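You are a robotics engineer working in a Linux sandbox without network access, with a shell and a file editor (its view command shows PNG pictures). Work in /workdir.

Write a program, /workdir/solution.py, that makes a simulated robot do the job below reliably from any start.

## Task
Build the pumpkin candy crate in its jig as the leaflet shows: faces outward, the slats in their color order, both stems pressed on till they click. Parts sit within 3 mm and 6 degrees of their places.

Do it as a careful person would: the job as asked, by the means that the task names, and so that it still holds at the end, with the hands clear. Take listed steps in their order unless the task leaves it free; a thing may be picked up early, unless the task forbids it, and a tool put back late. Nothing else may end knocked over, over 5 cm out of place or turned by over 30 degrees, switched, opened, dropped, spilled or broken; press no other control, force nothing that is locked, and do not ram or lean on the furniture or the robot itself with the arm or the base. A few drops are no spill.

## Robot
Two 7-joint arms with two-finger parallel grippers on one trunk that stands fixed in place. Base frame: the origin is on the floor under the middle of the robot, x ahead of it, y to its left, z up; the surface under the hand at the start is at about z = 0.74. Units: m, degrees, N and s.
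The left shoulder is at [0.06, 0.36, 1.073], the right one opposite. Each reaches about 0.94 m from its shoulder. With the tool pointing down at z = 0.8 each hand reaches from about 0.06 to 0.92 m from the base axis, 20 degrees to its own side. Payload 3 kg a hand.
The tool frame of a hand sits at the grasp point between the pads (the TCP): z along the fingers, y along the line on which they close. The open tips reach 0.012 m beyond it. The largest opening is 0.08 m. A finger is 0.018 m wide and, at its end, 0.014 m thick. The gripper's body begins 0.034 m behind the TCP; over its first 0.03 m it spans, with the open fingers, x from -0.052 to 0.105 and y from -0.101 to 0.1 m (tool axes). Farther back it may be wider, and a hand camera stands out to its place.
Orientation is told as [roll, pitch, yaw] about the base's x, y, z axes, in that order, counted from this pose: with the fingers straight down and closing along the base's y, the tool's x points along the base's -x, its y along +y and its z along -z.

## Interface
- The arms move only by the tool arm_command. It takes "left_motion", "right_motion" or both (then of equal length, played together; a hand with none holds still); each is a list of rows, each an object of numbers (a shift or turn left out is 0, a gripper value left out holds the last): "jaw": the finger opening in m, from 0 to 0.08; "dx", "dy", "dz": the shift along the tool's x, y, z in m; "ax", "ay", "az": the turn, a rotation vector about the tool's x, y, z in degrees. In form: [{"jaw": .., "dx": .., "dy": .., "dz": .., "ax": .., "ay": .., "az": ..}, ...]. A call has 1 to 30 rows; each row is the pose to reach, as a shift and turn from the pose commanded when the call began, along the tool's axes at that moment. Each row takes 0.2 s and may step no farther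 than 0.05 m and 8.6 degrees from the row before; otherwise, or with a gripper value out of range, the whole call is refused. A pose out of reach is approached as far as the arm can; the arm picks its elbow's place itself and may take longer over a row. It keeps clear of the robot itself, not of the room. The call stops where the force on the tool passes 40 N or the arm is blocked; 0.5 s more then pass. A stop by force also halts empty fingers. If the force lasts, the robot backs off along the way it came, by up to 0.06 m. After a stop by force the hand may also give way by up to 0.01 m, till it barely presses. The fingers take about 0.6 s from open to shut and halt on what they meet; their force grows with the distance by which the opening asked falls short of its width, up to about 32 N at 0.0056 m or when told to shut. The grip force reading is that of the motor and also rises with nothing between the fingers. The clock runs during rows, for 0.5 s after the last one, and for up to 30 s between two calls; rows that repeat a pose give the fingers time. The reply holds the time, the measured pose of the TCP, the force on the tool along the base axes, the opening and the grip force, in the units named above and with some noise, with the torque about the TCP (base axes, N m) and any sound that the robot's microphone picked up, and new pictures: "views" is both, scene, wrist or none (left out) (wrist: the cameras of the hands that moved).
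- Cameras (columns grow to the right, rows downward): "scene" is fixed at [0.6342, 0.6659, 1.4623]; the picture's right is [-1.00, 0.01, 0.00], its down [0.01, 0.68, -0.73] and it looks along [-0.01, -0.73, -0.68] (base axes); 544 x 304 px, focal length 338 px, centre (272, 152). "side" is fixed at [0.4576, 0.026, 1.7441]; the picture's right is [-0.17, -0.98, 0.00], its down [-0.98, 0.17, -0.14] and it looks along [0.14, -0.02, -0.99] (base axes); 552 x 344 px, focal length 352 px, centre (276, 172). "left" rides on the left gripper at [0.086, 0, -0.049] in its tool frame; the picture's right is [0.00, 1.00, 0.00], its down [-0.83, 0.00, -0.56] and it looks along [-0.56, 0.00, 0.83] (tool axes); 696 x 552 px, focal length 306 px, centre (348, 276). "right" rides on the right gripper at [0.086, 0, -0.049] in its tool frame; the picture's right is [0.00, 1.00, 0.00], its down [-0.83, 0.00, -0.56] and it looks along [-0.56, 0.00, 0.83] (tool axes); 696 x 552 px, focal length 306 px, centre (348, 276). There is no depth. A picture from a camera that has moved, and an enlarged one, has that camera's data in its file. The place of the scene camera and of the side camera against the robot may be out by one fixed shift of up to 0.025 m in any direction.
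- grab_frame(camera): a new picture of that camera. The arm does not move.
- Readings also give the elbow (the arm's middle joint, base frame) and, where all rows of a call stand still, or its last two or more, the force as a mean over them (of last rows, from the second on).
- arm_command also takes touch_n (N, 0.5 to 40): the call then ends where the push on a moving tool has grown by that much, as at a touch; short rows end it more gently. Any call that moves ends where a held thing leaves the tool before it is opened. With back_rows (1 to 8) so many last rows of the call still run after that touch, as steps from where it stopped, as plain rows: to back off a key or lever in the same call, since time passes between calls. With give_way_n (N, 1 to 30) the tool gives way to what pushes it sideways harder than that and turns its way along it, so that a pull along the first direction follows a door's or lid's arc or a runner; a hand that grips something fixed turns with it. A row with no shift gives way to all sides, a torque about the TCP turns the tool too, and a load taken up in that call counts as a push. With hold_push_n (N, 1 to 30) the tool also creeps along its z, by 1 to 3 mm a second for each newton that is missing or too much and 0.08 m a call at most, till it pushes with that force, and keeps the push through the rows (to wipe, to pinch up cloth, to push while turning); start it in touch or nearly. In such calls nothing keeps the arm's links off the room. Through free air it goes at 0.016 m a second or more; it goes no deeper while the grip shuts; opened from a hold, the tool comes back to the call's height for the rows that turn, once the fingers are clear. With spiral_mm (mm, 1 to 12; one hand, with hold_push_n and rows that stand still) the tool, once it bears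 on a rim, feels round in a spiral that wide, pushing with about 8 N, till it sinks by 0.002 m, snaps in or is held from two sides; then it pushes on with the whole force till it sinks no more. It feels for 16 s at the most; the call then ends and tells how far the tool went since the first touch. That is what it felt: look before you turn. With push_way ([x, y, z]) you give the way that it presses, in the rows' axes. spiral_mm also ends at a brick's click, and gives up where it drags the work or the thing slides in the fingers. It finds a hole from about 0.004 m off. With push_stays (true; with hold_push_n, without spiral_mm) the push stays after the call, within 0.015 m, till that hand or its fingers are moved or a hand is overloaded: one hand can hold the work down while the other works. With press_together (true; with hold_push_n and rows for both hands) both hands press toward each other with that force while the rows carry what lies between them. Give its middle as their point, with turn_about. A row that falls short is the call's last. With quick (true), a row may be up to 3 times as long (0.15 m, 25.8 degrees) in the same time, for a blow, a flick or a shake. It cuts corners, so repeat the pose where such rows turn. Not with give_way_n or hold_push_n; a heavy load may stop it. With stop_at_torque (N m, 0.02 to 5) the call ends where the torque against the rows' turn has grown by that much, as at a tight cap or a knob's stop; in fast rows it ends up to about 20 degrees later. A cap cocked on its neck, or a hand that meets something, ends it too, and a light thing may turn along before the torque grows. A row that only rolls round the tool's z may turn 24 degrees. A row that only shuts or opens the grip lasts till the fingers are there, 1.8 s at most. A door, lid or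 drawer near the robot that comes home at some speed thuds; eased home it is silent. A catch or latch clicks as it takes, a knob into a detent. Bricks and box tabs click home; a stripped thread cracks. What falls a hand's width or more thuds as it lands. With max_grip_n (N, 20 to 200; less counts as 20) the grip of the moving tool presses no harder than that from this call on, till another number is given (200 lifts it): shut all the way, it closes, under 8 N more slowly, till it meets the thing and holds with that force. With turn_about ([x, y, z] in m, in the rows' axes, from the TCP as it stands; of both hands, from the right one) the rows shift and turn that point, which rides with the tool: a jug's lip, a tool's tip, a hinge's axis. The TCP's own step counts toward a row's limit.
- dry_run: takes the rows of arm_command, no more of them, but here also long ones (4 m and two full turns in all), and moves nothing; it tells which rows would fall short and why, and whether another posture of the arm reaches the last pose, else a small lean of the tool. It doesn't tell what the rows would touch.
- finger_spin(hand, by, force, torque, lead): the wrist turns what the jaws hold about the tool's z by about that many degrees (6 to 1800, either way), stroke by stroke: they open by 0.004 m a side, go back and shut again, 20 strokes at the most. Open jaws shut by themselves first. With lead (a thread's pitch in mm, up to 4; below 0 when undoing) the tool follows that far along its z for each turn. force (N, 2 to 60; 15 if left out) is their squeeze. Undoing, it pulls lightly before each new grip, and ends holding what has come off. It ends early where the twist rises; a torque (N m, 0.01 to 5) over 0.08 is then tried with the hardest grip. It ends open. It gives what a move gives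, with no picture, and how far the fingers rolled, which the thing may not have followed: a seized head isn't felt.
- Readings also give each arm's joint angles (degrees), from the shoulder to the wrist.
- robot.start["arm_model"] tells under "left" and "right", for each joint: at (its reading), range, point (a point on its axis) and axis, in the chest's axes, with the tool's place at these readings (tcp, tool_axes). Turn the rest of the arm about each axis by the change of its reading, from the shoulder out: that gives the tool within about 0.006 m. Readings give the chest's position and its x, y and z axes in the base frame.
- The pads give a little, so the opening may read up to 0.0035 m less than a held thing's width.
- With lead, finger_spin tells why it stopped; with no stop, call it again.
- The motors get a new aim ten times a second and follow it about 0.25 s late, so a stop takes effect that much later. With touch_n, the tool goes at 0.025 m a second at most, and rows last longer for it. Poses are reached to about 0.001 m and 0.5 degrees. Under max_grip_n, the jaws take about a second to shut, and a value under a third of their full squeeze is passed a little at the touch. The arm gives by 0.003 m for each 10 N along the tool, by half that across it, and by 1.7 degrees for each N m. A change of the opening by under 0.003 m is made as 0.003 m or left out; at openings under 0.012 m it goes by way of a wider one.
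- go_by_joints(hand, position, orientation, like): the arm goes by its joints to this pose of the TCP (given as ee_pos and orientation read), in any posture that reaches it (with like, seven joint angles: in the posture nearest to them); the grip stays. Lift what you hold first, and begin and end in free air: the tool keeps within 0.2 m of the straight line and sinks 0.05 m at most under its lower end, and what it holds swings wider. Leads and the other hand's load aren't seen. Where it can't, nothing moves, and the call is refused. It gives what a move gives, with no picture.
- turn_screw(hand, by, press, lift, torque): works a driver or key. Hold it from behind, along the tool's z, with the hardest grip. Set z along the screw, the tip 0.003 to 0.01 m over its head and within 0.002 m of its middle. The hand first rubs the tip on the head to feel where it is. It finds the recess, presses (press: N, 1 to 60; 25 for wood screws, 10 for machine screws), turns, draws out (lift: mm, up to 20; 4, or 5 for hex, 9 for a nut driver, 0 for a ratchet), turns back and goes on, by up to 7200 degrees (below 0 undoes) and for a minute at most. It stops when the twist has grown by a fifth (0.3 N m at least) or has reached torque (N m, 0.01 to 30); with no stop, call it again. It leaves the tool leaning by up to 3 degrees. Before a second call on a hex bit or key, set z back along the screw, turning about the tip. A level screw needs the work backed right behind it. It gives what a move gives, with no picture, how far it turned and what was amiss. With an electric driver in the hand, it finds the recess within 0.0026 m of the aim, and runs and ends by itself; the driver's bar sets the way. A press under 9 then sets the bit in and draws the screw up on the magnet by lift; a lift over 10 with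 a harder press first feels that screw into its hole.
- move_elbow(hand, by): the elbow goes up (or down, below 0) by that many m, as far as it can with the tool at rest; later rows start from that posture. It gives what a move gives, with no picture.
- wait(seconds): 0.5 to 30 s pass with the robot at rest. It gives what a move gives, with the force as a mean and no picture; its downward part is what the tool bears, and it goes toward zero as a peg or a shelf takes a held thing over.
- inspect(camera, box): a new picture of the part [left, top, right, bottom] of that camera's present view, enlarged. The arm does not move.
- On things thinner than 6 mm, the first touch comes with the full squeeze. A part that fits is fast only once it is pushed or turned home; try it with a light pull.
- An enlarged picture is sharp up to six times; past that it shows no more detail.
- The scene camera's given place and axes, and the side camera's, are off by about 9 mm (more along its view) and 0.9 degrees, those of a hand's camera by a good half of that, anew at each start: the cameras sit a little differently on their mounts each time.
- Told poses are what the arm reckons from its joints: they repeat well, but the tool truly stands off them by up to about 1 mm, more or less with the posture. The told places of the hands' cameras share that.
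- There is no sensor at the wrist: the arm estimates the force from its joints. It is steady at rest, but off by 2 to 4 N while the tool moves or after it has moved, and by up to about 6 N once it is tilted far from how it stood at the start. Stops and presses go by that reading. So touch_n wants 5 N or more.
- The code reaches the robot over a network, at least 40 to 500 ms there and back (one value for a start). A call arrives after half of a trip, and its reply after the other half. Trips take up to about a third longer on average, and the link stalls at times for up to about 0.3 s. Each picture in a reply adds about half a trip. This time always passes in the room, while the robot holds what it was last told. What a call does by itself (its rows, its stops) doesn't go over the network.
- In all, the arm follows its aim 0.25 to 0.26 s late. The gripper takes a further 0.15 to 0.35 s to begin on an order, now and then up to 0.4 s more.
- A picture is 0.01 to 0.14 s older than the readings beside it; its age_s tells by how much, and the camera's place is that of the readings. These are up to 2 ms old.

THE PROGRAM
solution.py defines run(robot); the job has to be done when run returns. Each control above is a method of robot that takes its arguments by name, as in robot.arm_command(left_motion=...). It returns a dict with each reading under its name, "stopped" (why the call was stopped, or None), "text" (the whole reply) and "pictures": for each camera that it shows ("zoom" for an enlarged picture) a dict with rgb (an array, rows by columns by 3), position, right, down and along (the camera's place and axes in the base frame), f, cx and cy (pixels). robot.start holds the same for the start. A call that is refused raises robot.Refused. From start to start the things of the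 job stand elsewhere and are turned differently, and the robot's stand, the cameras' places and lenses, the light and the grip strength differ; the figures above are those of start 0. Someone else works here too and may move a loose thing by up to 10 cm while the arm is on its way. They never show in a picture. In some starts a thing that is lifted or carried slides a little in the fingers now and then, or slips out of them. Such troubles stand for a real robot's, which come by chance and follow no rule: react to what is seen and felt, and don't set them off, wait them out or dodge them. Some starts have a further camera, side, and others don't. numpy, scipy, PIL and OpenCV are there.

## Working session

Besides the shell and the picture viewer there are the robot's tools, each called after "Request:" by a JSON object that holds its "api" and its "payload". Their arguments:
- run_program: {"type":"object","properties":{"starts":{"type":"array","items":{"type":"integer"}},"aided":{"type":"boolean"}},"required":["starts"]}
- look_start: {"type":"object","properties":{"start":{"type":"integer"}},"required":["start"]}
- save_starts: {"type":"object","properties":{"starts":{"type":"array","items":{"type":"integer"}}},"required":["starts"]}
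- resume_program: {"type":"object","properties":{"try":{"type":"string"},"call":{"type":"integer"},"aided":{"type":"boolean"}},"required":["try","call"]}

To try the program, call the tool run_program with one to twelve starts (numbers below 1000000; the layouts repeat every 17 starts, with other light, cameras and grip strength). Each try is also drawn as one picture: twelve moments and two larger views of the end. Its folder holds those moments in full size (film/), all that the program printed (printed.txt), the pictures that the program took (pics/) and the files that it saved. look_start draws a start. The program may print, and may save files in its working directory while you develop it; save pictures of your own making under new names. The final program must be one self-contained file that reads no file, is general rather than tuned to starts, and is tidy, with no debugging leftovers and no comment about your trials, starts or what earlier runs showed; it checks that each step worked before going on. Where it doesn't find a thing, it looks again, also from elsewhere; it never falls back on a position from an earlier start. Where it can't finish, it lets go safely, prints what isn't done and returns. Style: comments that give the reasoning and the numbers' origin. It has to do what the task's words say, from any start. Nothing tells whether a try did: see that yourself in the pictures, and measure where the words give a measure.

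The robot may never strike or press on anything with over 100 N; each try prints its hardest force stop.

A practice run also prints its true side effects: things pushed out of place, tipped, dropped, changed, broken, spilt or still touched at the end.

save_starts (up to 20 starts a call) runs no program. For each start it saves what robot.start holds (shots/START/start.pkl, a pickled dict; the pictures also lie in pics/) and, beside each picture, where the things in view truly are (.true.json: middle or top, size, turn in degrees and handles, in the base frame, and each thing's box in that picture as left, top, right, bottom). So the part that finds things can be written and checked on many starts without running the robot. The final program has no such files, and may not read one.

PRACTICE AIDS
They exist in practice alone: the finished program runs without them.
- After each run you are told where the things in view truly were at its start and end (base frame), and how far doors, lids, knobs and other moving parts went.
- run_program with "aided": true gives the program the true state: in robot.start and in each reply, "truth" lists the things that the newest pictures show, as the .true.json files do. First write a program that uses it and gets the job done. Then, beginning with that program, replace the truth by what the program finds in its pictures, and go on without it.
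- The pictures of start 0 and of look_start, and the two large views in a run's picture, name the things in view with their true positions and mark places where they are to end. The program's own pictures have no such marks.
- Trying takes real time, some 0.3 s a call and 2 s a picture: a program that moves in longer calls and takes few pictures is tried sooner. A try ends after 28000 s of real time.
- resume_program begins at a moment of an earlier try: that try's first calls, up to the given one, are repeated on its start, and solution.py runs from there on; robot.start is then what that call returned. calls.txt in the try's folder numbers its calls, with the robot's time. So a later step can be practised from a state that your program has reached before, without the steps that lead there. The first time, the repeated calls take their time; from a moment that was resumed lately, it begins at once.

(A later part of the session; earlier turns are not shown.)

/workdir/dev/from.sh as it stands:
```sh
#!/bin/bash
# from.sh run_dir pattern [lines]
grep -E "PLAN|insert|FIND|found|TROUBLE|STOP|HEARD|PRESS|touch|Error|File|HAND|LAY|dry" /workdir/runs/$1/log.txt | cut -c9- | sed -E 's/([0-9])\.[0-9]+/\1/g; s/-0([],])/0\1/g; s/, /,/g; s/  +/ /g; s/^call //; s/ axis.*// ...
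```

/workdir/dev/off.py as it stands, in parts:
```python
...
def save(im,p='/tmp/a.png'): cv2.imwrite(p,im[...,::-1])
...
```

Request:
{"api": "run_program", "payload": {"starts": [96,97,98,99,100,101,102,103,104,105,106,107]}}

```text
start 96: the program ran to its end; ended at 1269 s after 648 calls; force stops 0; side effects: none; picture: runs/037_start96/film.png
truly, at the start (base frame, m): pumpkin end middle [0.766, -0.23, 0.815], turned 90.0 degrees; crate divider middle [0.606, -0.23, 0.794], turned -90.0 degrees; pumpkin end middle [0.766, -0.315, 0.815], turned -90.0 degrees; crate divider middle [0.606, -0.315, 0.794], turned -90.0 degrees; black crate slat middle [0.66, 0.195, 0.765], turned -90.0 degrees; black crate slat middle [0.786, 0.195, 0.765], turned -90.0 degrees; green crate slat middle [0.576, 0.195, 0.765], turned -90.0 degrees; green crate slat middle [0.702, 0.195, 0.765], turned -90.0 degrees; purple crate slat middle [0.618, 0.195, 0.765], turned -90.0 degrees; purple crate slat middle [0.744, 0.195, 0.765], turned -90.0 degrees; dowel handle middle [0.595, -0.04, 0.765], turned -90.0 degrees; pumpkin stem middle [0.572, 0.07, 0.76], turned 34.0 degrees; pumpkin stem middle [0.848, -0.177, 0.76], turned 32.0 degrees; crate floor middle [0.751, -0.04, 0.759], turned -90.0 degrees; pumpkin lid middle [0.786, -0.465, 0.777], turned -90.0 degrees; crate assembly board middle [0.701, -0.04, 0.753], turned -90.0 degrees
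truly, at the end (base frame, m): pumpkin end middle [0.752, 0.043, 0.817], turned 90.0 degrees; crate divider middle [0.751, -0.015, 0.796], turned -90.0 degrees; pumpkin end middle [0.752, -0.121, 0.817], turned -90.0 degrees; crate divider middle [0.751, -0.063, 0.796], turned -90.0 degrees; black crate slat middle [0.8, -0.039, 0.782], turned -90.0 degrees; black crate slat middle [0.704, -0.039, 0.782], turned -90.0 degrees; green crate slat middle [0.8, -0.039, 0.808], turned -90.0 degrees; green crate slat middle [0.704, -0.039, 0.808], turned -90.0 degrees; purple crate slat middle [0.8, -0.04, 0.834], turned -90.0 degrees; purple crate slat middle [0.704, -0.039, 0.834], turned -90.0 degrees; dowel handle middle [0.752, -0.04, 0.873], turned -90.0 degrees; pumpkin stem middle [0.752, 0.047, 0.89], turned 105.0 degrees; pumpkin stem middle [0.752, -0.126, 0.89], turned -75.0 degrees
placed 13 calls 648 cpu 250 drops 0 + 4 gave up 0 | 516 the left arm was stopped in row 3 (left  |555 the left arm was stopped in row 5 (left

start 97: the program ran to its end; ended at 1210 s after 571 calls; force stops 0; side effects: none; picture: runs/037_start97/film.png
truly, at the start (base frame, m): pumpkin end middle [0.766, -0.28, 0.815], turned 90.0 degrees; crate divider middle [0.606, -0.28, 0.794], turned -90.0 degrees; pumpkin end middle [0.766, -0.365, 0.815], turned -90.0 degrees; crate divider middle [0.606, -0.365, 0.794], turned -90.0 degrees; black crate slat middle [0.66, 0.145, 0.765], turned -90.0 degrees; black crate slat middle [0.786, 0.145, 0.765], turned -90.0 degrees; green crate slat middle [0.576, 0.145, 0.765], turned -90.0 degrees; green crate slat middle [0.702, 0.145, 0.765], turned -90.0 degrees; purple crate slat middle [0.618, 0.145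, 0.765], turned -90.0 degrees; purple crate slat middle [0.744, 0.145, 0.765], turned -90.0 degrees; dowel handle middle [0.595, -0.09, 0.765], turned -90.0 degrees; pumpkin stem middle [0.596, 0.032, 0.772], turned -90.0 degrees; pumpkin stem middle [0.55, -0.217, 0.76], turned -116.0 degrees; folded orange t-shirt middle [0.706, 0.396, 0.771], turned -89.0 degrees; pumpkin lid middle [0.786, -0.515, 0.777], turned -90.0 degrees; folded orange t-shirt middle [0.716, 0.4, 0.75], turned -91.0 degrees
truly, at the end (base frame, m): pumpkin end middle [0.751, -0.007, 0.817], turned 90.0 degrees; crate divider middle [0.752, -0.065, 0.796], turned -90.0 degrees; pumpkin end middle [0.752, -0.171, 0.817], turned -90.0 degrees; crate divider middle [0.751, -0.113, 0.796], turned -90.0 degrees; black crate slat middle [0.799, -0.089, 0.782], turned -90.0 degrees; black crate slat middle [0.704, -0.089, 0.782], turned -90.0 degrees; green crate slat middle [0.8, -0.089, 0.808], turned -90.0 degrees; green crate slat middle [0.704, -0.089, 0.808], turned -90.0 degrees; purple crate slat middle [0.8, -0.089, 0.834], turned -90.0 degrees; purple crate slat middle [0.704, -0.089, 0.834], turned -90.0 degrees; dowel handle middle [0.752, -0.088, 0.873], turned -90.0 degrees; pumpkin stem middle [0.751, -0.002, 0.89], turned -90.0 degrees; pumpkin stem middle [0.752, -0.175, 0.89], turned 168.0 degrees
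placed 13 calls 571 cpu 197 drops 0 + 0 gave up 0 |

start 98: the program ran to its end; ended at 2515 s after 1152 calls; force stops 0; side effects: none; picture: runs/037_start98/film.png
truly, at the start (base frame, m): pumpkin end middle [0.766, -0.28, 0.815], turned 90.0 degrees; crate divider middle [0.606, -0.28, 0.794], turned -90.0 degrees; pumpkin end middle [0.766, -0.365, 0.815], turned -90.0 degrees; crate divider middle [0.606, -0.365, 0.794], turned -90.0 degrees; black crate slat middle [0.66, 0.145, 0.765], turned -90.0 degrees; black crate slat middle [0.786, 0.145, 0.765], turned -90.0 degrees; green crate slat middle [0.576, 0.145, 0.765], turned -90.0 degrees; green crate slat middle [0.702, 0.145, 0.765], turned -90.0 degrees; purple crate slat middle [0.618, 0.145, 0.765], turned -90.0 degrees; purple crate slat middle [0.744, 0.145, 0.765], turned -90.0 degrees; dowel handle middle [0.595, -0.09, 0.765], turned -90.0 degrees; pumpkin stem middle [0.596, 0.032, 0.772], turned -90.0 degrees; pumpkin stem middle [0.564, -0.226, 0.76], turned 141.0 degrees; crate assembly board middle [0.701, -0.09, 0.753], turned -90.0 degrees; crate floor middle [0.751, -0.09, 0.759], turned -90.0 degrees; pumpkin lid middle [0.786, -0.515, 0.777], turned -90.0 degrees
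truly, at the end (base frame, m): pumpkin end middle [0.751, -0.007, 0.817], turned 90.0 degrees; crate divider middle [0.751, -0.065, 0.796], turned -90.0 degrees; pumpkin end middle [0.751, -0.171, 0.817], turned -90.0 degrees; crate divider middle [0.751, -0.113, 0.796], turned -90.0 degrees; black crate slat middle [0.703, -0.089, 0.782], turned -90.0 degrees; black crate slat middle [0.799, -0.088, 0.782], turned -90.0 degrees; green crate slat middle [0.799, -0.089, 0.808], turned -90.0 degrees; green crate slat middle [0.704, -0.089, 0.808], turned -90.0 degrees; purple crate slat middle [0.799, -0.089, 0.834], turned -90.0 degrees; purple crate slat middle [0.703, -0.089, 0.834], turned -90.0 degrees; dowel handle middle [0.751, -0.088, 0.873], turned -90.0 degrees; pumpkin stem middle [0.751, -0.002, 0.89], turned -89.0 degrees; pumpkin stem middle [0.751, -0.175, 0.89], turned -105.0 degrees
placed 13 calls 1152 cpu 750 drops 0 + 2 gave up 0 |  seen in the fingers |210 it is nowhere to be seen |303 it is nowhere to be seen |395 it is nowhere to be seen |487 it is nowhere to be seen

start 99: the program ran to its end; ended at 1113 s after 608 calls; force stops 0; side effects: none; picture: runs/037_start99/film.png
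truly, at the start (base frame, m): pumpkin end middle [0.766, -0.23, 0.815], turned 90.0 degrees; crate divider middle [0.606, -0.23, 0.794], turned -90.0 degrees; pumpkin end middle [0.766, -0.315, 0.815], turned -90.0 degrees; crate divider middle [0.606, -0.315, 0.794], turned -90.0 degrees; black crate slat middle [0.66, 0.195, 0.765], turned -90.0 degrees; black crate slat middle [0.786, 0.195, 0.765], turned -90.0 degrees; green crate slat middle [0.576, 0.195, 0.765], turned -90.0 degrees; green crate slat middle [0.702, 0.195, 0.765], turned -90.0 degrees; purple crate slat middle [0.618, 0.195, 0.765], turned -90.0 degrees; purple crate slat middle [0.744, 0.195, 0.765], turned -90.0 degrees; dowel handle middle [0.595, -0.04, 0.765], turned -90.0 degrees; pumpkin stem middle [0.596, 0.082, 0.772], turned -90.0 degrees; pumpkin stem middle [0.673, -0.367, 0.76], turned 11.0 degrees; folded orange t-shirt middle [0.706, 0.445, 0.771], turned -89.0 degrees; folded orange t-shirt middle [0.716, 0.449, 0.75], turned -91.0 degrees; crate floor middle [0.751, -0.04, 0.759], turned -90.0 degrees
truly, at the end (base frame, m): pumpkin end middle [0.751, 0.042, 0.817], turned 90.0 degrees; crate divider middle [0.751, -0.016, 0.796], turned -90.0 degrees; pumpkin end middle [0.751, -0.122, 0.817], turned -90.0 degrees; crate divider middle [0.751, -0.064, 0.796], turned -90.0 degrees; black crate slat middle [0.799, -0.04, 0.782], turned -90.0 degrees; black crate slat middle [0.703, -0.041, 0.782], turned -90.0 degrees; green crate slat middle [0.799, -0.04, 0.808], turned -90.0 degrees; green crate slat middle [0.703, -0.04, 0.808], turned -90.0 degrees; purple crate slat middle [0.799, -0.041, 0.834], turned -90.0 degrees; purple crate slat middle [0.703, -0.04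, 0.834], turned -90.0 degrees; dowel handle middle [0.751, -0.04, 0.873], turned -90.0 degrees; pumpkin stem middle [0.751, 0.047, 0.89], turned -89.0 degrees; pumpkin stem middle [0.751, -0.127, 0.89], turned -75.0 degrees
placed 13 calls 608 cpu 231 drops 0 + 2 gave up 0 | 523 the right arm was stopped in row 5 (righ

start 100: the program ran to its end; ended at 1354 s after 647 calls; force stops 0; side effects: none; picture: runs/037_start100/film.png
truly, at the start (base frame, m): pumpkin end middle [0.766, -0.23, 0.815], turned 90.0 degrees; crate divider middle [0.606, -0.23, 0.794], turned -90.0 degrees; pumpkin end middle [0.766, -0.315, 0.815], turned -90.0 degrees; crate divider middle [0.606, -0.315, 0.794], turned -90.0 degrees; black crate slat middle [0.66, 0.195, 0.765], turned -90.0 degrees; black crate slat middle [0.786, 0.195, 0.765], turned -90.0 degrees; green crate slat middle [0.576, 0.195, 0.765], turned -90.0 degrees; green crate slat middle [0.702, 0.195, 0.765], turned -90.0 degrees; purple crate slat middle [0.618, 0.195, 0.765], turned -90.0 degrees; purple crate slat middle [0.744, 0.195, 0.765], turned -90.0 degrees; dowel handle middle [0.595, -0.04, 0.765], turned -90.0 degrees; pumpkin stem middle [0.596, 0.082, 0.772], turned -90.0 degrees; pumpkin stem middle [0.619, -0.181, 0.761], turned -38.0 degrees; pumpkin lid middle [0.786, -0.465, 0.777], turned -90.0 degrees; folded orange t-shirt middle [0.706, 0.446, 0.771], turned -89.0 degrees; folded orange t-shirt middle [0.716, 0.45, 0.75], turned -91.0 degrees
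truly, at the end (base frame, m): pumpkin end middle [0.751, 0.043, 0.817], turned 90.0 degrees; crate divider middle [0.751, -0.015, 0.796], turned -90.0 degrees; pumpkin end middle [0.751, -0.121, 0.817], turned -90.0 degrees; crate divider middle [0.751, -0.063, 0.796], turned -90.0 degrees; black crate slat middle [0.799, -0.039, 0.782], turned -90.0 degrees; black crate slat middle [0.703, -0.04, 0.782], turned -90.0 degrees; green crate slat middle [0.799, -0.039, 0.808], turned -90.0 degrees; green crate slat middle [0.703, -0.039, 0.808], turned -90.0 degrees; purple crate slat middle [0.799, -0.039, 0.834], turned -90.0 degrees; purple crate slat middle [0.703, -0.04, 0.834], turned -90.0 degrees; dowel handle middle [0.751, -0.039, 0.873], turned -90.0 degrees; pumpkin stem middle [0.751, 0.047, 0.89], turned -89.0 degrees; pumpkin stem middle [0.751, -0.126, 0.89], turned 15.0 degrees
placed 13 calls 647 cpu 301 drops 0 + 0 gave up 0 | 532 it is not where it was

start 101: the program ran to its end; ended at 1113 s after 614 calls; force stops 0; side effects: none; picture: runs/037_start101/film.png
truly, at the start (base frame, m): pumpkin end middle [0.766, -0.13, 0.815], turned 90.0 degrees; crate divider middle [0.606, -0.13, 0.794], turned -90.0 degrees; pumpkin end middle [0.766, -0.215, 0.815], turned -90.0 degrees; crate divider middle [0.606, -0.215, 0.794], turned -90.0 degrees; black crate slat middle [0.66, 0.295, 0.765], turned -90.0 degrees; black crate slat middle [0.786, 0.295, 0.765], turned -90.0 degrees; green crate slat middle [0.576, 0.295, 0.765], turned -90.0 degrees; green crate slat middle [0.702, 0.295, 0.765], turned -90.0 degrees; purple crate slat middle [0.618, 0.295, 0.765], turned -90.0 degrees; purple crate slat middle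 [0.744, 0.295, 0.765], turned -90.0 degrees; dowel handle middle [0.595, 0.06, 0.765], turned -90.0 degrees; pumpkin stem middle [0.596, 0.182, 0.772], turned -90.0 degrees; pumpkin stem middle [0.832, -0.079, 0.76], turned -174.0 degrees; crate assembly board middle [0.701, 0.06, 0.753], turned -90.0 degrees; pumpkin lid middle [0.786, -0.365, 0.777], turned -90.0 degrees; folded orange t-shirt middle [0.706, 0.546, 0.771], turned -89.0 degrees
truly, at the end (base frame, m): pumpkin end middle [0.752, 0.142, 0.817], turned 90.0 degrees; crate divider middle [0.752, 0.085, 0.796], turned -90.0 degrees; pumpkin end middle [0.752, -0.021, 0.817], turned -90.0 degrees; crate divider middle [0.751, 0.037, 0.796], turned -90.0 degrees; black crate slat middle [0.704, 0.06, 0.782], turned -90.0 degrees; black crate slat middle [0.799, 0.061, 0.782], turned -90.0 degrees; green crate slat middle [0.704, 0.061, 0.808], turned -90.0 degrees; green crate slat middle [0.8, 0.061, 0.808], turned -90.0 degrees; purple crate slat middle [0.704, 0.06, 0.834], turned -90.0 degrees; purple crate slat middle [0.799, 0.06, 0.834], turned -90.0 degrees; dowel handle middle [0.752, 0.06, 0.873], turned -90.0 degrees; pumpkin stem middle [0.752, 0.147, 0.89], turned -90.0 degrees; pumpkin stem middle [0.752, -0.026, 0.89], turned -48.0 degrees
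placed 13 calls 614 cpu 235 drops 0 + 0 gave up 0 |

start 102: the program ran to its end; ended at 1071 s after 571 calls; force stops 0; side effects: none; picture: runs/037_start102/film.png
truly, at the start (base frame, m): pumpkin end middle [0.766, -0.18, 0.815], turned 90.0 degrees; crate divider middle [0.606, -0.18, 0.794], turned -90.0 degrees; pumpkin end middle [0.766, -0.265, 0.815], turned -90.0 degrees; crate divider middle [0.606, -0.265, 0.794], turned -90.0 degrees; black crate slat middle [0.66, 0.245, 0.765], turned -90.0 degrees; black crate slat middle [0.786, 0.245, 0.765], turned -90.0 degrees; green crate slat middle [0.576, 0.245, 0.765], turned -90.0 degrees; green crate slat middle [0.702, 0.245, 0.765], turned -90.0 degrees; purple crate slat middle [0.618, 0.245, 0.765], turned -90.0 degrees; purple crate slat middle [0.744, 0.245, 0.765], turned -90.0 degrees; dowel handle middle [0.595, 0.01, 0.765], turned -90.0 degrees; pumpkin stem middle [0.596, 0.132, 0.772], turned -90.0 degrees; pumpkin stem middle [0.631, -0.102, 0.76], turned 105.0 degrees; folded orange t-shirt middle [0.706, 0.495, 0.771], turned -89.0 degrees; pumpkin lid middle [0.786, -0.415, 0.777], turned -90.0 degrees; folded orange t-shirt middle [0.716, 0.499, 0.75], turned -91.0 degrees
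truly, at the end (base frame, m): pumpkin end middle [0.75, 0.093, 0.817], turned 90.0 degrees; crate divider middle [0.751, 0.034, 0.796], turned -90.0 degrees; pumpkin end middle [0.751, -0.071, 0.817], turned -90.0 degrees; crate divider middle [0.751, -0.014, 0.796], turned -90.0 degrees; black crate slat middle [0.703, 0.01, 0.782], turned -90.0 degrees; black crate slat middle [0.799, 0.01, 0.782], turned -90.0 degrees; green crate slat middle [0.799, 0.01, 0.808], turned -90.0 degrees; green crate slat middle [0.703, 0.01, 0.808], turned -90.0 degrees; purple crate slat middle [0.702, 0.01, 0.834], turned -90.0 degrees; purple crate slat middle [0.799, 0.011, 0.834], turned -90.0 degrees; dowel handle middle [0.751, 0.01, 0.873], turned -90.0 degrees; pumpkin stem middle [0.75, 0.097, 0.89], turned -90.0 degrees; pumpkin stem middle [0.751, -0.076, 0.89], turned -45.0 degrees
placed 13 calls 571 cpu 207 drops 0 + 0 gave up 0 |

start 103: the program ran to its end; ended at 1360 s after 671 calls; force stops 0; side effects: none; picture: runs/037_start103/film.png
truly, at the start (base frame, m): pumpkin end middle [0.766, -0.18, 0.815], turned 90.0 degrees; crate divider middle [0.606, -0.18, 0.794], turned -90.0 degrees; pumpkin end middle [0.766, -0.265, 0.815], turned -90.0 degrees; crate divider middle [0.606, -0.265, 0.794], turned -90.0 degrees; black crate slat middle [0.66, 0.245, 0.765], turned -90.0 degrees; black crate slat middle [0.786, 0.245, 0.765], turned -90.0 degrees; green crate slat middle [0.576, 0.245, 0.765], turned -90.0 degrees; green crate slat middle [0.702, 0.245, 0.765], turned -90.0 degrees; purple crate slat middle [0.618, 0.245, 0.765], turned -90.0 degrees; purple crate slat middle [0.744, 0.245, 0.765], turned -90.0 degrees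; dowel handle middle [0.595, 0.01, 0.765], turned -90.0 degrees; pumpkin stem middle [0.596, 0.132, 0.772], turned -90.0 degrees; pumpkin stem middle [0.919, -0.128, 0.751], turned -172.0 degrees; pumpkin lid middle [0.786, -0.415, 0.777], turned -90.0 degrees; crate assembly board middle [0.701, 0.01, 0.753], turned -90.0 degrees; plywood bat middle [0.858, -0.415, 0.776], turned -90.0 degrees
truly, at the end (base frame, m): pumpkin end middle [0.752, 0.093, 0.817], turned 90.0 degrees; crate divider middle [0.752, 0.034, 0.796], turned -90.0 degrees; pumpkin end middle [0.752, -0.071, 0.817], turned -90.0 degrees; crate divider middle [0.751, -0.014, 0.796], turned -90.0 degrees; black crate slat middle [0.704, 0.01, 0.782], turned -90.0 degrees; black crate slat middle [0.8, 0.01, 0.782], turned -90.0 degrees; green crate slat middle [0.704, 0.011, 0.808], turned -90.0 degrees; green crate slat middle [0.8, 0.011, 0.808], turned -90.0 degrees; purple crate slat middle [0.703, 0.01, 0.834], turned -90.0 degrees; purple crate slat middle [0.8, 0.01, 0.834], turned -90.0 degrees; dowel handle middle [0.752, 0.011, 0.873], turned -90.0 degrees; pumpkin stem middle [0.752, 0.097, 0.89], turned -89.0 degrees; pumpkin stem middle [0.752, -0.076, 0.89], turned -166.0 degrees
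placed 13 calls 671 cpu 247 drops 0 + 4 gave up 0 | 529 the right arm was stopped in row 4 (righ |530 the right arm was stopped in row 5 (righ |534 the fingers did not close on it

start 104: the program ran to its end; ended at 1384 s after 703 calls; force stops 0; side effects: none; picture: runs/037_start104/film.png
truly, at the start (base frame, m): pumpkin end middle [0.766, -0.13, 0.815], turned 90.0 degrees; crate divider middle [0.606, -0.13, 0.794], turned -90.0 degrees; pumpkin end middle [0.766, -0.215, 0.815], turned -90.0 degrees; crate divider middle [0.606, -0.215, 0.794], turned -90.0 degrees; black crate slat middle [0.66, 0.295, 0.765], turned -90.0 degrees; black crate slat middle [0.786, 0.295, 0.765], turned -90.0 degrees; green crate slat middle [0.576, 0.295, 0.765], turned -90.0 degrees; green crate slat middle [0.702, 0.295, 0.765], turned -90.0 degrees; purple crate slat middle [0.618, 0.295, 0.765], turned -90.0 degrees; purple crate slat middle [0.744, 0.295, 0.765], turned -90.0 degrees; dowel handle middle [0.595, 0.06, 0.765], turned -90.0 degrees; pumpkin stem middle [0.596, 0.182, 0.772], turned -90.0 degrees; pumpkin stem middle [0.643, -0.074, 0.76], turned 159.0 degrees; crate assembly board middle [0.701, 0.06, 0.753], turned -90.0 degrees; pumpkin lid middle [0.786, -0.365, 0.777], turned -90.0 degrees; crate floor middle [0.751, 0.06, 0.759], turned -90.0 degrees
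truly, at the end (base frame, m): pumpkin end middle [0.751, 0.143, 0.817], turned 90.0 degrees; crate divider middle [0.751, 0.085, 0.796], turned -90.0 degrees; pumpkin end middle [0.751, -0.021, 0.817], turned -90.0 degrees; crate divider middle [0.751, 0.037, 0.796], turned -90.0 degrees; black crate slat middle [0.703, 0.06, 0.782], turned -90.0 degrees; black crate slat middle [0.799, 0.061, 0.782], turned -90.0 degrees; green crate slat middle [0.703, 0.061, 0.808], turned -90.0 degrees; green crate slat middle [0.799, 0.061, 0.808], turned -90.0 degrees; purple crate slat middle [0.703, 0.06, 0.834], turned -90.0 degrees; purple crate slat middle [0.799, 0.061, 0.834], turned -90.0 degrees; dowel handle middle [0.751, 0.061, 0.873], turned -90.0 degrees; pumpkin stem middle [0.751, 0.147, 0.89], turned -90.0 degrees; pumpkin stem middle [0.751, -0.026, 0.89], turned -105.0 degrees
placed 13 calls 703 cpu 267 drops 0 + 1 gave up 0 |

start 105: the program ran to its end; ended at 1450 s after 778 calls; force stops 0; side effects: none; picture: runs/037_start105/film.png
truly, at the start (base frame, m): pumpkin end middle [0.766, -0.18, 0.815], turned 90.0 degrees; crate divider middle [0.606, -0.18, 0.794], turned -90.0 degrees; pumpkin end middle [0.766, -0.265, 0.815], turned -90.0 degrees; crate divider middle [0.606, -0.265, 0.794], turned -90.0 degrees; black crate slat middle [0.66, 0.245, 0.765], turned -90.0 degrees; black crate slat middle [0.786, 0.245, 0.765], turned -90.0 degrees; green crate slat middle [0.576, 0.245, 0.765], turned -90.0 degrees; green crate slat middle [0.702, 0.245, 0.765], turned -90.0 degrees; purple crate slat middle [0.618, 0.245, 0.765], turned -90.0 degrees; purple crate slat middle [0.744, 0.245, 0.765], turned -90.0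 degrees; dowel handle middle [0.595, 0.01, 0.765], turned -90.0 degrees; pumpkin stem middle [0.66, -0.048, 0.76], turned 100.0 degrees; pumpkin stem middle [0.596, -0.112, 0.772], turned -90.0 degrees; crate floor middle [0.751, 0.01, 0.759], turned -90.0 degrees; folded orange t-shirt middle [0.706, 0.496, 0.771], turned -89.0 degrees; crate assembly board middle [0.701, 0.01, 0.753], turned -90.0 degrees
truly, at the end (base frame, m): pumpkin end middle [0.75, 0.093, 0.817], turned 90.0 degrees; crate divider middle [0.751, 0.034, 0.796], turned -90.0 degrees; pumpkin end middle [0.751, -0.071, 0.817], turned -90.0 degrees; crate divider middle [0.75, -0.013, 0.796], turned -90.0 degrees; black crate slat middle [0.703, 0.01, 0.782], turned -90.0 degrees; black crate slat middle [0.798, 0.011, 0.782], turned -90.0 degrees; green crate slat middle [0.703, 0.01, 0.808], turned -90.0 degrees; green crate slat middle [0.799, 0.011, 0.808], turned -90.0 degrees; purple crate slat middle [0.702, 0.011, 0.834], turned -90.0 degrees; purple crate slat middle [0.798, 0.011, 0.834], turned -90.0 degrees; dowel handle middle [0.75, 0.011, 0.873], turned -90.0 degrees; pumpkin stem middle [0.75, 0.097, 0.89], turned 100.0 degrees; pumpkin stem middle [0.751, -0.076, 0.89], turned -90.0 degrees
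placed 13 calls 778 cpu 356 drops 0 + 3 gave up 0 | 522 the left arm was stopped in row 5 (left

start 106: the program ran to its end; ended at 1624 s after 712 calls; force stops 0; side effects: none; picture: runs/037_start106/film.png
truly, at the start (base frame, m): pumpkin end middle [0.766, -0.13, 0.815], turned 90.0 degrees; crate divider middle [0.606, -0.13, 0.794], turned -90.0 degrees; pumpkin end middle [0.766, -0.215, 0.815], turned -90.0 degrees; crate divider middle [0.606, -0.215, 0.794], turned -90.0 degrees; black crate slat middle [0.66, 0.295, 0.765], turned -90.0 degrees; black crate slat middle [0.786, 0.295, 0.765], turned -90.0 degrees; green crate slat middle [0.576, 0.295, 0.765], turned -90.0 degrees; green crate slat middle [0.702, 0.295, 0.765], turned -90.0 degrees; purple crate slat middle [0.618, 0.295, 0.765], turned -90.0 degrees; purple crate slat middle [0.744, 0.295, 0.765], turned -90.0 degrees; dowel handle middle [0.595, 0.06, 0.765], turned -90.0 degrees; pumpkin stem middle [0.563, 0.182, 0.76], turned 170.0 degrees; pumpkin stem middle [0.757, -0.081, 0.76], turned 3.0 degrees; pumpkin lid middle [0.786, -0.365, 0.777], turned -90.0 degrees; crate assembly board middle [0.701, 0.06, 0.753], turned -90.0 degrees; plywood bat middle [0.858, -0.365, 0.776], turned -90.0 degrees
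truly, at the end (base frame, m): pumpkin end middle [0.751, 0.143, 0.817], turned 90.0 degrees; crate divider middle [0.751, 0.085, 0.796], turned -90.0 degrees; pumpkin end middle [0.751, -0.021, 0.817], turned -90.0 degrees; crate divider middle [0.751, 0.037, 0.796], turned -90.0 degrees; black crate slat middle [0.703, 0.061, 0.782], turned -90.0 degrees; black crate slat middle [0.799, 0.061, 0.782], turned -90.0 degrees; green crate slat middle [0.799, 0.062, 0.808], turned -90.0 degrees; green crate slat middle [0.703, 0.061, 0.808], turned -90.0 degrees; purple crate slat middle [0.703, 0.061, 0.834], turned -90.0 degrees; purple crate slat middle [0.799, 0.061, 0.834], turned -90.0 degrees; dowel handle middle [0.751, 0.061, 0.873], turned -90.0 degrees; pumpkin stem middle [0.751, 0.147, 0.89], turned 166.0 degrees; pumpkin stem middle [0.751, -0.025, 0.89], turned 172.0 degrees
placed 13 calls 712 cpu 291 drops 0 + 0 gave up 0 |

start 107: the program ran to its end; ended at 1156 s after 592 calls; force stops 0; side effects: none; picture: runs/037_start107/film.png
truly, at the start (base frame, m): pumpkin end middle [0.766, -0.28, 0.815], turned 90.0 degrees; crate divider middle [0.606, -0.28, 0.794], turned -90.0 degrees; pumpkin end middle [0.766, -0.365, 0.815], turned -90.0 degrees; crate divider middle [0.606, -0.365, 0.794], turned -90.0 degrees; black crate slat middle [0.66, 0.145, 0.765], turned -90.0 degrees; black crate slat middle [0.786, 0.145, 0.765], turned -90.0 degrees; green crate slat middle [0.576, 0.145, 0.765], turned -90.0 degrees; green crate slat middle [0.702, 0.145, 0.765], turned -90.0 degrees; purple crate slat middle [0.618, 0.145, 0.765], turned -90.0 degrees; purple crate slat middle [0.744, 0.145, 0.765], turned -90.0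 degrees; dowel handle middle [0.595, -0.09, 0.765], turned -90.0 degrees; pumpkin stem middle [0.596, 0.032, 0.772], turned -90.0 degrees; pumpkin stem middle [0.681, -0.225, 0.76], turned 19.0 degrees; crate floor middle [0.751, -0.09, 0.759], turned -90.0 degrees; folded orange t-shirt middle [0.706, 0.396, 0.771], turned -89.0 degrees; folded orange t-shirt middle [0.716, 0.4, 0.75], turned -91.0 degrees
truly, at the end (base frame, m): pumpkin end middle [0.751, -0.007, 0.817], turned 90.0 degrees; crate divider middle [0.751, -0.065, 0.796], turned -90.0 degrees; pumpkin end middle [0.751, -0.171, 0.817], turned -90.0 degrees; crate divider middle [0.751, -0.113, 0.796], turned -90.0 degrees; black crate slat middle [0.799, -0.089, 0.782], turned -90.0 degrees; black crate slat middle [0.703, -0.09, 0.782], turned -90.0 degrees; green crate slat middle [0.8, -0.089, 0.808], turned -90.0 degrees; green crate slat middle [0.704, -0.089, 0.808], turned -90.0 degrees; purple crate slat middle [0.799, -0.088, 0.834], turned -90.0 degrees; purple crate slat middle [0.703, -0.089, 0.834], turned -90.0 degrees; dowel handle middle [0.751, -0.089, 0.873], turned -90.0 degrees; pumpkin stem middle [0.751, -0.003, 0.89], turned -89.0 degrees; pumpkin stem middle [0.751, -0.175, 0.89], turned 135.0 degrees
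placed 13 calls 592 cpu 220 drops 0 + 0 gave up 0 |
```

```bash
cd /workdir && cp -r src old/src_ctx8a; dev/from.sh 037_start98 "PLAN" 22; echo; dev/from.sh 037_start100 "PRESS" 16;  awk '/not seen in the fingers/{p=1} p' runs/037_start98/log.txt | cut -c9-110 | sed -E 's/bias.*//; s/  +/ /g' | head -50
```

```text
72 PLAN end right cost 1 drop 0 w 20 grip [0,0,89,0,0,0] from [15,-190,87,0,0,0] to [0,82,89,0,0,0] slack 97 32
79 insert end right cost 1 drop 0 w 20 grip [0,0,89,0,0,0] from [15,-189,111,0,0,0] to [0,82,89,0,0,0] slack 96 32
103 PLAN end right cost 0 drop 0 w 20 grip [0,0,89,0,0,180] from [15,-275,87,0,0,0] to [0,-82,89,0,0,0] slack 101 91
110 insert end right cost 0 drop 0 w 20 grip [0,0,89,0,0,180] from [14,-275,110,0,0,0] to [0,-82,89,0,0,0] slack 103 91
117 TROUBLE it is not seen in the fingers
 STOP stopped in row 15 (right hand): the held thing left the tool; the commanded pose is now the measured one
120 TROUBLE it slipped from the fingers
123 FIND end
210 TROUBLE it is nowhere to be seen
215 FIND end
303 TROUBLE it is nowhere to be seen
308 FIND end
395 TROUBLE it is nowhere to be seen
400 FIND end
487 TROUBLE it is nowhere to be seen
492 FIND end
 dry right row 4 (row 4: joint 2,7 at its end (1 is at the shoulder); short by 0 m and 77 degrees; another posture of the arm reaches the last pose)
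 found [-111,-128,-2,-37,-1,179]
521 PLAN end right cost 16 drop 0 w 20 grip [-47,0,88,0,5,180] from [-62,-182,67,37,5,2] to [47,-82,88,0,5,0] slack 153 28
528 insert end right cost 2 drop 0 w 20 grip [-47,0,88,0,5,180] from [-62,-181,92,37,5,2] to [47,-82,88,0,5,0] slack 154 28
 dry left row 5,6 (row 5: joint 1 at its end (1 is at the shoulder); short by 0 m and 0 degrees; no clear posture reaches the last pose from here; it does with the tool t
  ... 69

522 PRESS
 HEARD snap
 touch left [ 0 -0 1]
530 PLAN stem right cost 22 drop 0 w 33 grip [-9,0,8,-115,44,71] from [-132,-143,1,0,0,90] to [-190,-84,0,-3,3,-12] slack 212 229
532 TROUBLE it is not where it was
535 FIND stem
 found [-121,-123,-6,180,76,110]
564 PLAN PUSH right [-144,-150,7,-22,28,-80] [22,9,0]
569 FIND stem
 found [-108,-119,-6,180,76,99]
586 PLAN stem right cost 25 drop 1 w 25 grip [-6,0,17,0,-66,0] from [-105,-137,-5,0,37,-80] to [-6,-83,131,0,-66,-30] slack 180 172
600 insert stem right cost 9 drop 1 w 25 grip [-6,0,17,0,-66,0] from [-105,-137,19,0,37,-80] to [-6,-83,131,0,-66,-30] slack 186 172
624 PRESS
 touch right [-1. -1 3]
 HEARD snap
 touch right [-0 -0 3]
call 117 TROUBLE it is not seen in the fingers
with the end: it is not seen in the fingers.
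 STOP stopped in row 15 (right hand): the held thing left the tool; the commanded pose is now the me
call 120 TROUBLE it slipped from the fingers
with the end: it slipped from the fingers.
 regroup [750.8, -89.5, 768.4, 0.0, -0.0, -0.0]
call 123 FIND end
 close-ups of [-114. -243. 0.] 4
 v037 sup 0.04 end [-112.1, -242.5, 92.1, -0.7, -0.0, -141.5] 
 v038 sup 0.06 end [15.3, -258.9, 0.0, 14.8, -0.2, 0.0] 
 v039 sup 0.20 end [-46.9, -154.1, 28.5, 92.5, -53.6, -93.6] 
 v040 sup 0.18 end [-142.4, -144.2, 16.5, -71.2, -50.8, -113.8] 
 v041 sup 0.20 end [-132.3, -135.4, 7.4, 56.2, 43.2, 44.4] 
 v042 sup 0.15 end [-49.3, -152.6, 27.9, -98.1, 52.9, 78.4] 
 J 138 right [-1, -18, -8, 126, 8, 68, -72] elbow [0.042, -0.3709, 1.3989] at [0.534, -0.4156, 1.
 survey v043
 close-ups of [-113. -153. 32.] 4
 v044 sup 0.03 end [-113.3, -243.2, 92.5, -0.8, -0.4, -142.0] 
 v045 sup 0.04 end [-0.4, -81.8, 0.4, -0.4, -0.1, 179.5] 
 v046 sup 0.09 end [-127.5, -165.5, -20.4, 15.0, 22.3, -5.7] 
 v047 sup 0.09 end [-133.4, -162.3, -21.8, -13.6, -24.3, 171.1] 
 v048 sup 0.15 end [-160.2, -156.5, 31.3, -91.5, -55.3, -89.3] 
 v049 sup 0.19 end [-50.6, -157.9, 19.8, 84.5, -59.4, -84.8] 
 close-ups of [ -43. -119. -19.] 4
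 v050 sup 0.04 end [15.5, -270.7, -2.1, 5.5, -0.7, -2.9] 
 v051 sup 0.04 end [-0.4, -82.1, 0.6, 0.2, -0.4, 179.7] 
 v052 sup 0.17 end [-53.1, -235.3, -2.7, -161.7, 66.7, -65.4] 
 v053 sup 0.15 end [-42.7, -230.3, 20.1, 172.8, -47.9, 103.2] 
 v054 sup 0.11 end [-50.0, -236.9, -27.9, 3.1, -74.6, -90.2] 
 v055 sup 0.07 end [-64.7, -182.9, -9.3, -13.8, 74.9, 147.9] 
 close-ups of [ -50. -194. -5.] 4
 v056 sup 0.03 end [-112.6, -243.1, 92.2, -0.7, -0.1, -141.9] 
 v057 sup 0.03 end [14.0, -274.9, -1.6, 0.2, 0.8, -0.1] 
 v058 sup 0.04 end [-0.1, -82.3, -0.3, 0.7, -0.1, -179.2] 
 v059 sup 0.15 end [-166.7, -170.2, 18.4, 120.3, 77.0, 112.0] 
 v060 sup 0.09 end [-160.2, -174.8, 13.6, -88.4, -79.0, -96.6] 
 v061 sup 0.07 end [-67.8, -180.2, -7.5, -27.9, 63.0, 143.2] 
 v062 sup 0.09 end [-147.9, -183.7, 66.9, 170.8, 35.2, 171.1] 
call 210 TROUBLE it is nowhere to be seen
with the end: it is nowhere to be seen.
 J 213 right [-2, -17, -8, 125, 8, 69, -72] elbow [0.0449, -0.37, 1.399] at [0.5358, -0.4159, 1.1
 regroup [750.8, -89.5, 768.4, 0.0, -0.0, -0.0]
call 215 FIND end
 close-ups of [-114. -243. 0.] 4
 v063 sup 0.04 end [-113.1, -243.3, 92.5, -0.5, -0.3, -141.5] 
 v064 sup 0.06 end [16.6, -259.0, 1.0, 14.6, -1.5, -0.1] 
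 v065 sup 0.11 end [-145.9, -158.7, -0.2, -56.2, -64.6, -130.2] 
 v066 sup 0.19 end [-158.6, -162.3, 33.6, 102.7, 57.2, 104.6] 
 v067 sup 0.15 end [-124.9, -178.0, 60.2, 139.9, 26.9, 159.2] 
 v068 sup 0.17 end [-50.3, -150.7, 25.0, -85.2, 52.6, 95.1] 
```

```bash
cd /workdir && sed -n '/^class Traces/,$p' src/c_vision.py; grep -n "def hunt" -A22 src/a_geometry.py src/c_vision.py | cut -d- -f3- | head -30; awk '/call 110 insert/{p=1} /call 117/{p=0} p' runs/037_start98/log.txt | cut -c9-110 | sed -E 's/bias.*//; s/  +/ /g' | head -5; python3 -c "
from PIL import Image
a=Image.open('runs/037_start98/v039.jpg'); b=Image.open('runs/037_start98/v019.jpg')
im=Image.new('RGB',(1392,276+400)); im.paste(a.resize((1392,276)),(0,0)); im.paste(b.resize((1008,400)),(0,276)); im.save('/tmp/a.png')"
```

```text
class Traces:
    """The signs of a part in a view, on every third pixel: its tint, and edges that the known scene doesn't explain."""

    def __init__(self, view, part, scene):
        self.view, bodies = view, scene + view.hands
        uv = np.stack(np.meshgrid(*[np.arange(1, n, 3) for n in view.size]), axis=-1)
        rays = np.dstack([(uv - view.centre) / view.f, np.ones(uv.shape[:2])]) @ view.camera[:3, :3].T
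        self.rays = (rays / np.linalg.norm(rays, axis=2, keepdims=True)).reshape(-1, 3)
        depths = np.reshape([body.meets(view.eye, view.eye + self.rays, 1) for body in bodies], (-1, *uv.shape[:2]))
        self.depth, owners = np.float32(depths.min(0).clip(0, 2000)), depths.argmin(0)
        mm = view.f / np.median(self.depth)  # in pixels

        colour = cv2.blur(view.image, (3, 3))[1::3, 1::3]
        like, green, pallor = likeness(colour, part.tint), colour[..., 1], colour[..., 2] - colour[..., 1]
        if part.name == 'black slat':  # wood in grey shade has its tint, but is not half as dark as lit wood
            like *= ((np.percentile(green, 90) - green - 0.5) / 0.3).clip(0, 1)
        if part.name == 'divider':  # its white paint is only a little paler than the wood beside it
            wood = np.array([body.shape in (BOARD, RACK) for body in bodies])[owners]
            like *= ((pallor - np.median(np.append(pallor[wood], TINTS['dowel'][1])) - 0.04) / 0.06).clip(0, 1)
        alike = [body.tint is not None and np.hypot(*np.subtract(body.tint, part.tint)) < 0.2 for body in bodies]
        twins = cv2.dilate(np.uint8(alike)[owners], np.ones((3, 3)))
        # A wide patch of much the same tint, such as the mat, counts for less than a spot of 20 mm.
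        self.tint = np.float32(np.where(twins, -0.1, like - 0.6 * cv2.GaussianBlur(like, (0, 0), 20 * mm / 3) - 0.25))
        if part.name == 'dowel':  # bare wood, like the board: only its edges tell
            self.tint *= 0

        known, blur = np.zeros(green.shape, np.uint8), max(1, mm)
        known[tuple(np.vstack([view.outline(body, scene)[1] for body in bodies]).T[::-1].astype(int) // 3)] = 1
        unknown = 1 - cv2.dilate(known, np.ones((3, 3)), iterations=round(max(1, 0.8 * mm)))
        gradient = np.gradient(cv2.GaussianBlur(view.image, (0, 0), blur), axis=(0, 1))
        contrast = 2.5 * blur * np.linalg.norm(gradient, axis=(0, 3))  # a blurred step is 2.5 sigma wide
        edges = cv2.blur((contrast / GRAIN / 1.5 - 1).clip(0, 1), (3, 3))[1::3, 1::3] * unknown
        edges = cv2.GaussianBlur(edges, (0, 0), 0.5 * mm)
        # Edges amid clutter, such as the leaflet's print, count for less, and so do those far from the tint.
        clutter = cv2.GaussianBlur(edges, (0, 0), 20 * mm / 3)
        near = cv2.GaussianBlur(cv2.dilate(like, np.ones((3, 3))), (0, 0), 0.5 * mm)
        self.edges = np.float32(edges * near - clutter - 0.1 * unknown)

    def discount(self, earlier):
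        """Strikes out what an earlier picture already showed on the table round the board."""
        X = (self.view.eye + self.rays * self.depth.reshape(-1, 1)).reshape(*self.depth.shape, 3)
        uv, beside = (earlier.view.pixels(X) - 1) / 3, X[..., 2] < BOARD_Z - 3
        for now, then in ((self.tint, earlier.tint), (self.edges, earlier.edges)):
            now[beside & (sample(cv2.dilate(then, np.ones((5, 5))), uv) > 0)] = -0.1

    def leads(self, n):
        """So many points on the rays of the likeliest pixels, up to 60 mm before what is known to lie behind."""
        odds = (self.tint.clip(0) + 0.5 * self.edges.clip(0)).ravel().astype(float) ** 2 + 1e-9
        k = RNG.choice(len(odds), n, p=odds / odds.sum())
        return self.view.eye + self.rays[k] * (self.depth.ravel()[k] - RNG.uniform(0, 60, n))[:, None]

    def score(self, signs, X):
        """The signs under each set of points; those that are hidden or out of the picture count against it a little.

        It grows with the set's area, or a thin part could stand edge-on anywhere within its trace.
        """
        uv, distance = self.view.pixels(X), np.linalg.norm(X - self.view.eye, axis=-1)
        shown = self.view.within(uv) & (distance < sample(self.depth, (uv - 1) / 3) + 4)
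        spots = (uv - uv.mean(1, keepdims=True)) * distance.mean(1)[:, None, None] / self.view.f
        area = np.abs(np.linalg.det(spots.transpose(0, 2, 1) @ spots / X.shape[1])).clip(0, 1e7) ** 0.25
        return np.where(shown, sample(signs, (uv - 1) / 3), -0.05).mean(-1) * area


def track_down(part, traces, allowed):
    """The pose at which the part would best fill its traces in all the views."""
    painted = 0.95 * (part.shape.extremes(40, part.shape.paint) - part.middle)
    rim = part.shape.extremes(50) - part.middle

    def score(poses):
        A, B = spread(poses, painted), spread(poses, rim)
        in_reach = (np.abs(poses[:, :3, 3] - (-70, 0, 60)) < (260, 560, 90)).all(1)  # on the table, round the board
        return sum(t.score(t.tint, A) + t.score(t.edges, B) for t in traces) - 1e3 * ~(in_reach & allowed(poses))

    poses = nudge(np.c_[np.vstack([trace.leads(2000) for trace in traces]), np.zeros((2000 * len(traces), 3))])
    poses[:, :3, :3] = Rotation.random(len(poses), random_state=RNG).as_matrix()
    return hunt(score, poses, np.array([10, 10, 10, 25, 25, 25]), 9) @ pose(*-part.middle)


src/c_vision.py:173:def hunt(score, poses, scatter, rounds):
    """Breeds the best-scoring poses, with ever less scatter, and gives the best of all."""
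    for k in range(rounds):
        best = poses[np.argsort(-score(poses))[:200]]
        poses = np.vstack([best, best.repeat(9, 0) @ nudge(RNG.normal(size=(1800, 6)) * scatter * 0.75 ** k)])
    return poses[score(poses).argmax()]


class Traces:
    """The signs of a part in a view, on every third pixel: its tint, and edges that the known scene doesn't explain."""

    def __init__(self, view, part, scene):
        self.view, bodies = view, scene + view.hands
        uv = np.stack(np.meshgrid(*[np.arange(1, n, 3) for n in view.size]), axis=-1)
        rays = np.dstack([(uv - view.centre) / view.f, np.ones(uv.shape[:2])]) @ view.camera[:3, :3].T
        self.rays = (rays / np.linalg.norm(rays, axis=2, keepdims=True)).reshape(-1, 3)
        depths = np.reshape([body.meets(view.eye, view.eye + self.rays, 1) for body in bodies], (-1, *uv.shape[:2]))
        self.depth, owners = np.float32(depths.min(0).clip(0, 2000)), depths.argmin(0)
        mm = view.f / np.median(self.depth)  # in pixels

        colour = cv2.blur(view.image, (3, 3))[1::3, 1::3]
        like, green, pallor = likeness(colour, part.tint), colour[..., 1], colour[..., 2] - colour[..., 1]
        if part.name == 'black slat':  # wood in grey shade has its tint, but is not half as dark as lit wood
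call 110 insert end right cost 0.6 drop 0 w 20 grip [-0.0, 0.0, 89.0, 0.0, -0.0, 180.0] from [14.7, -2
 v019 sup 0.11 end [-3.0, -81.3, 41.2, 0.3, -0.7, 179.5] 
 v020 sup 0.09 end [73.7, -80.7, 164.0, 179.5, 59.3, -0.6] 
 v021 sup 0.15 end [78.4, -78.1, 132.7, 98.7, 84.0, -80.6] 
 v022 sup 0.15 end [82.6, -81.3, 111.9, 5.4, 82.2, -175.6] 
```

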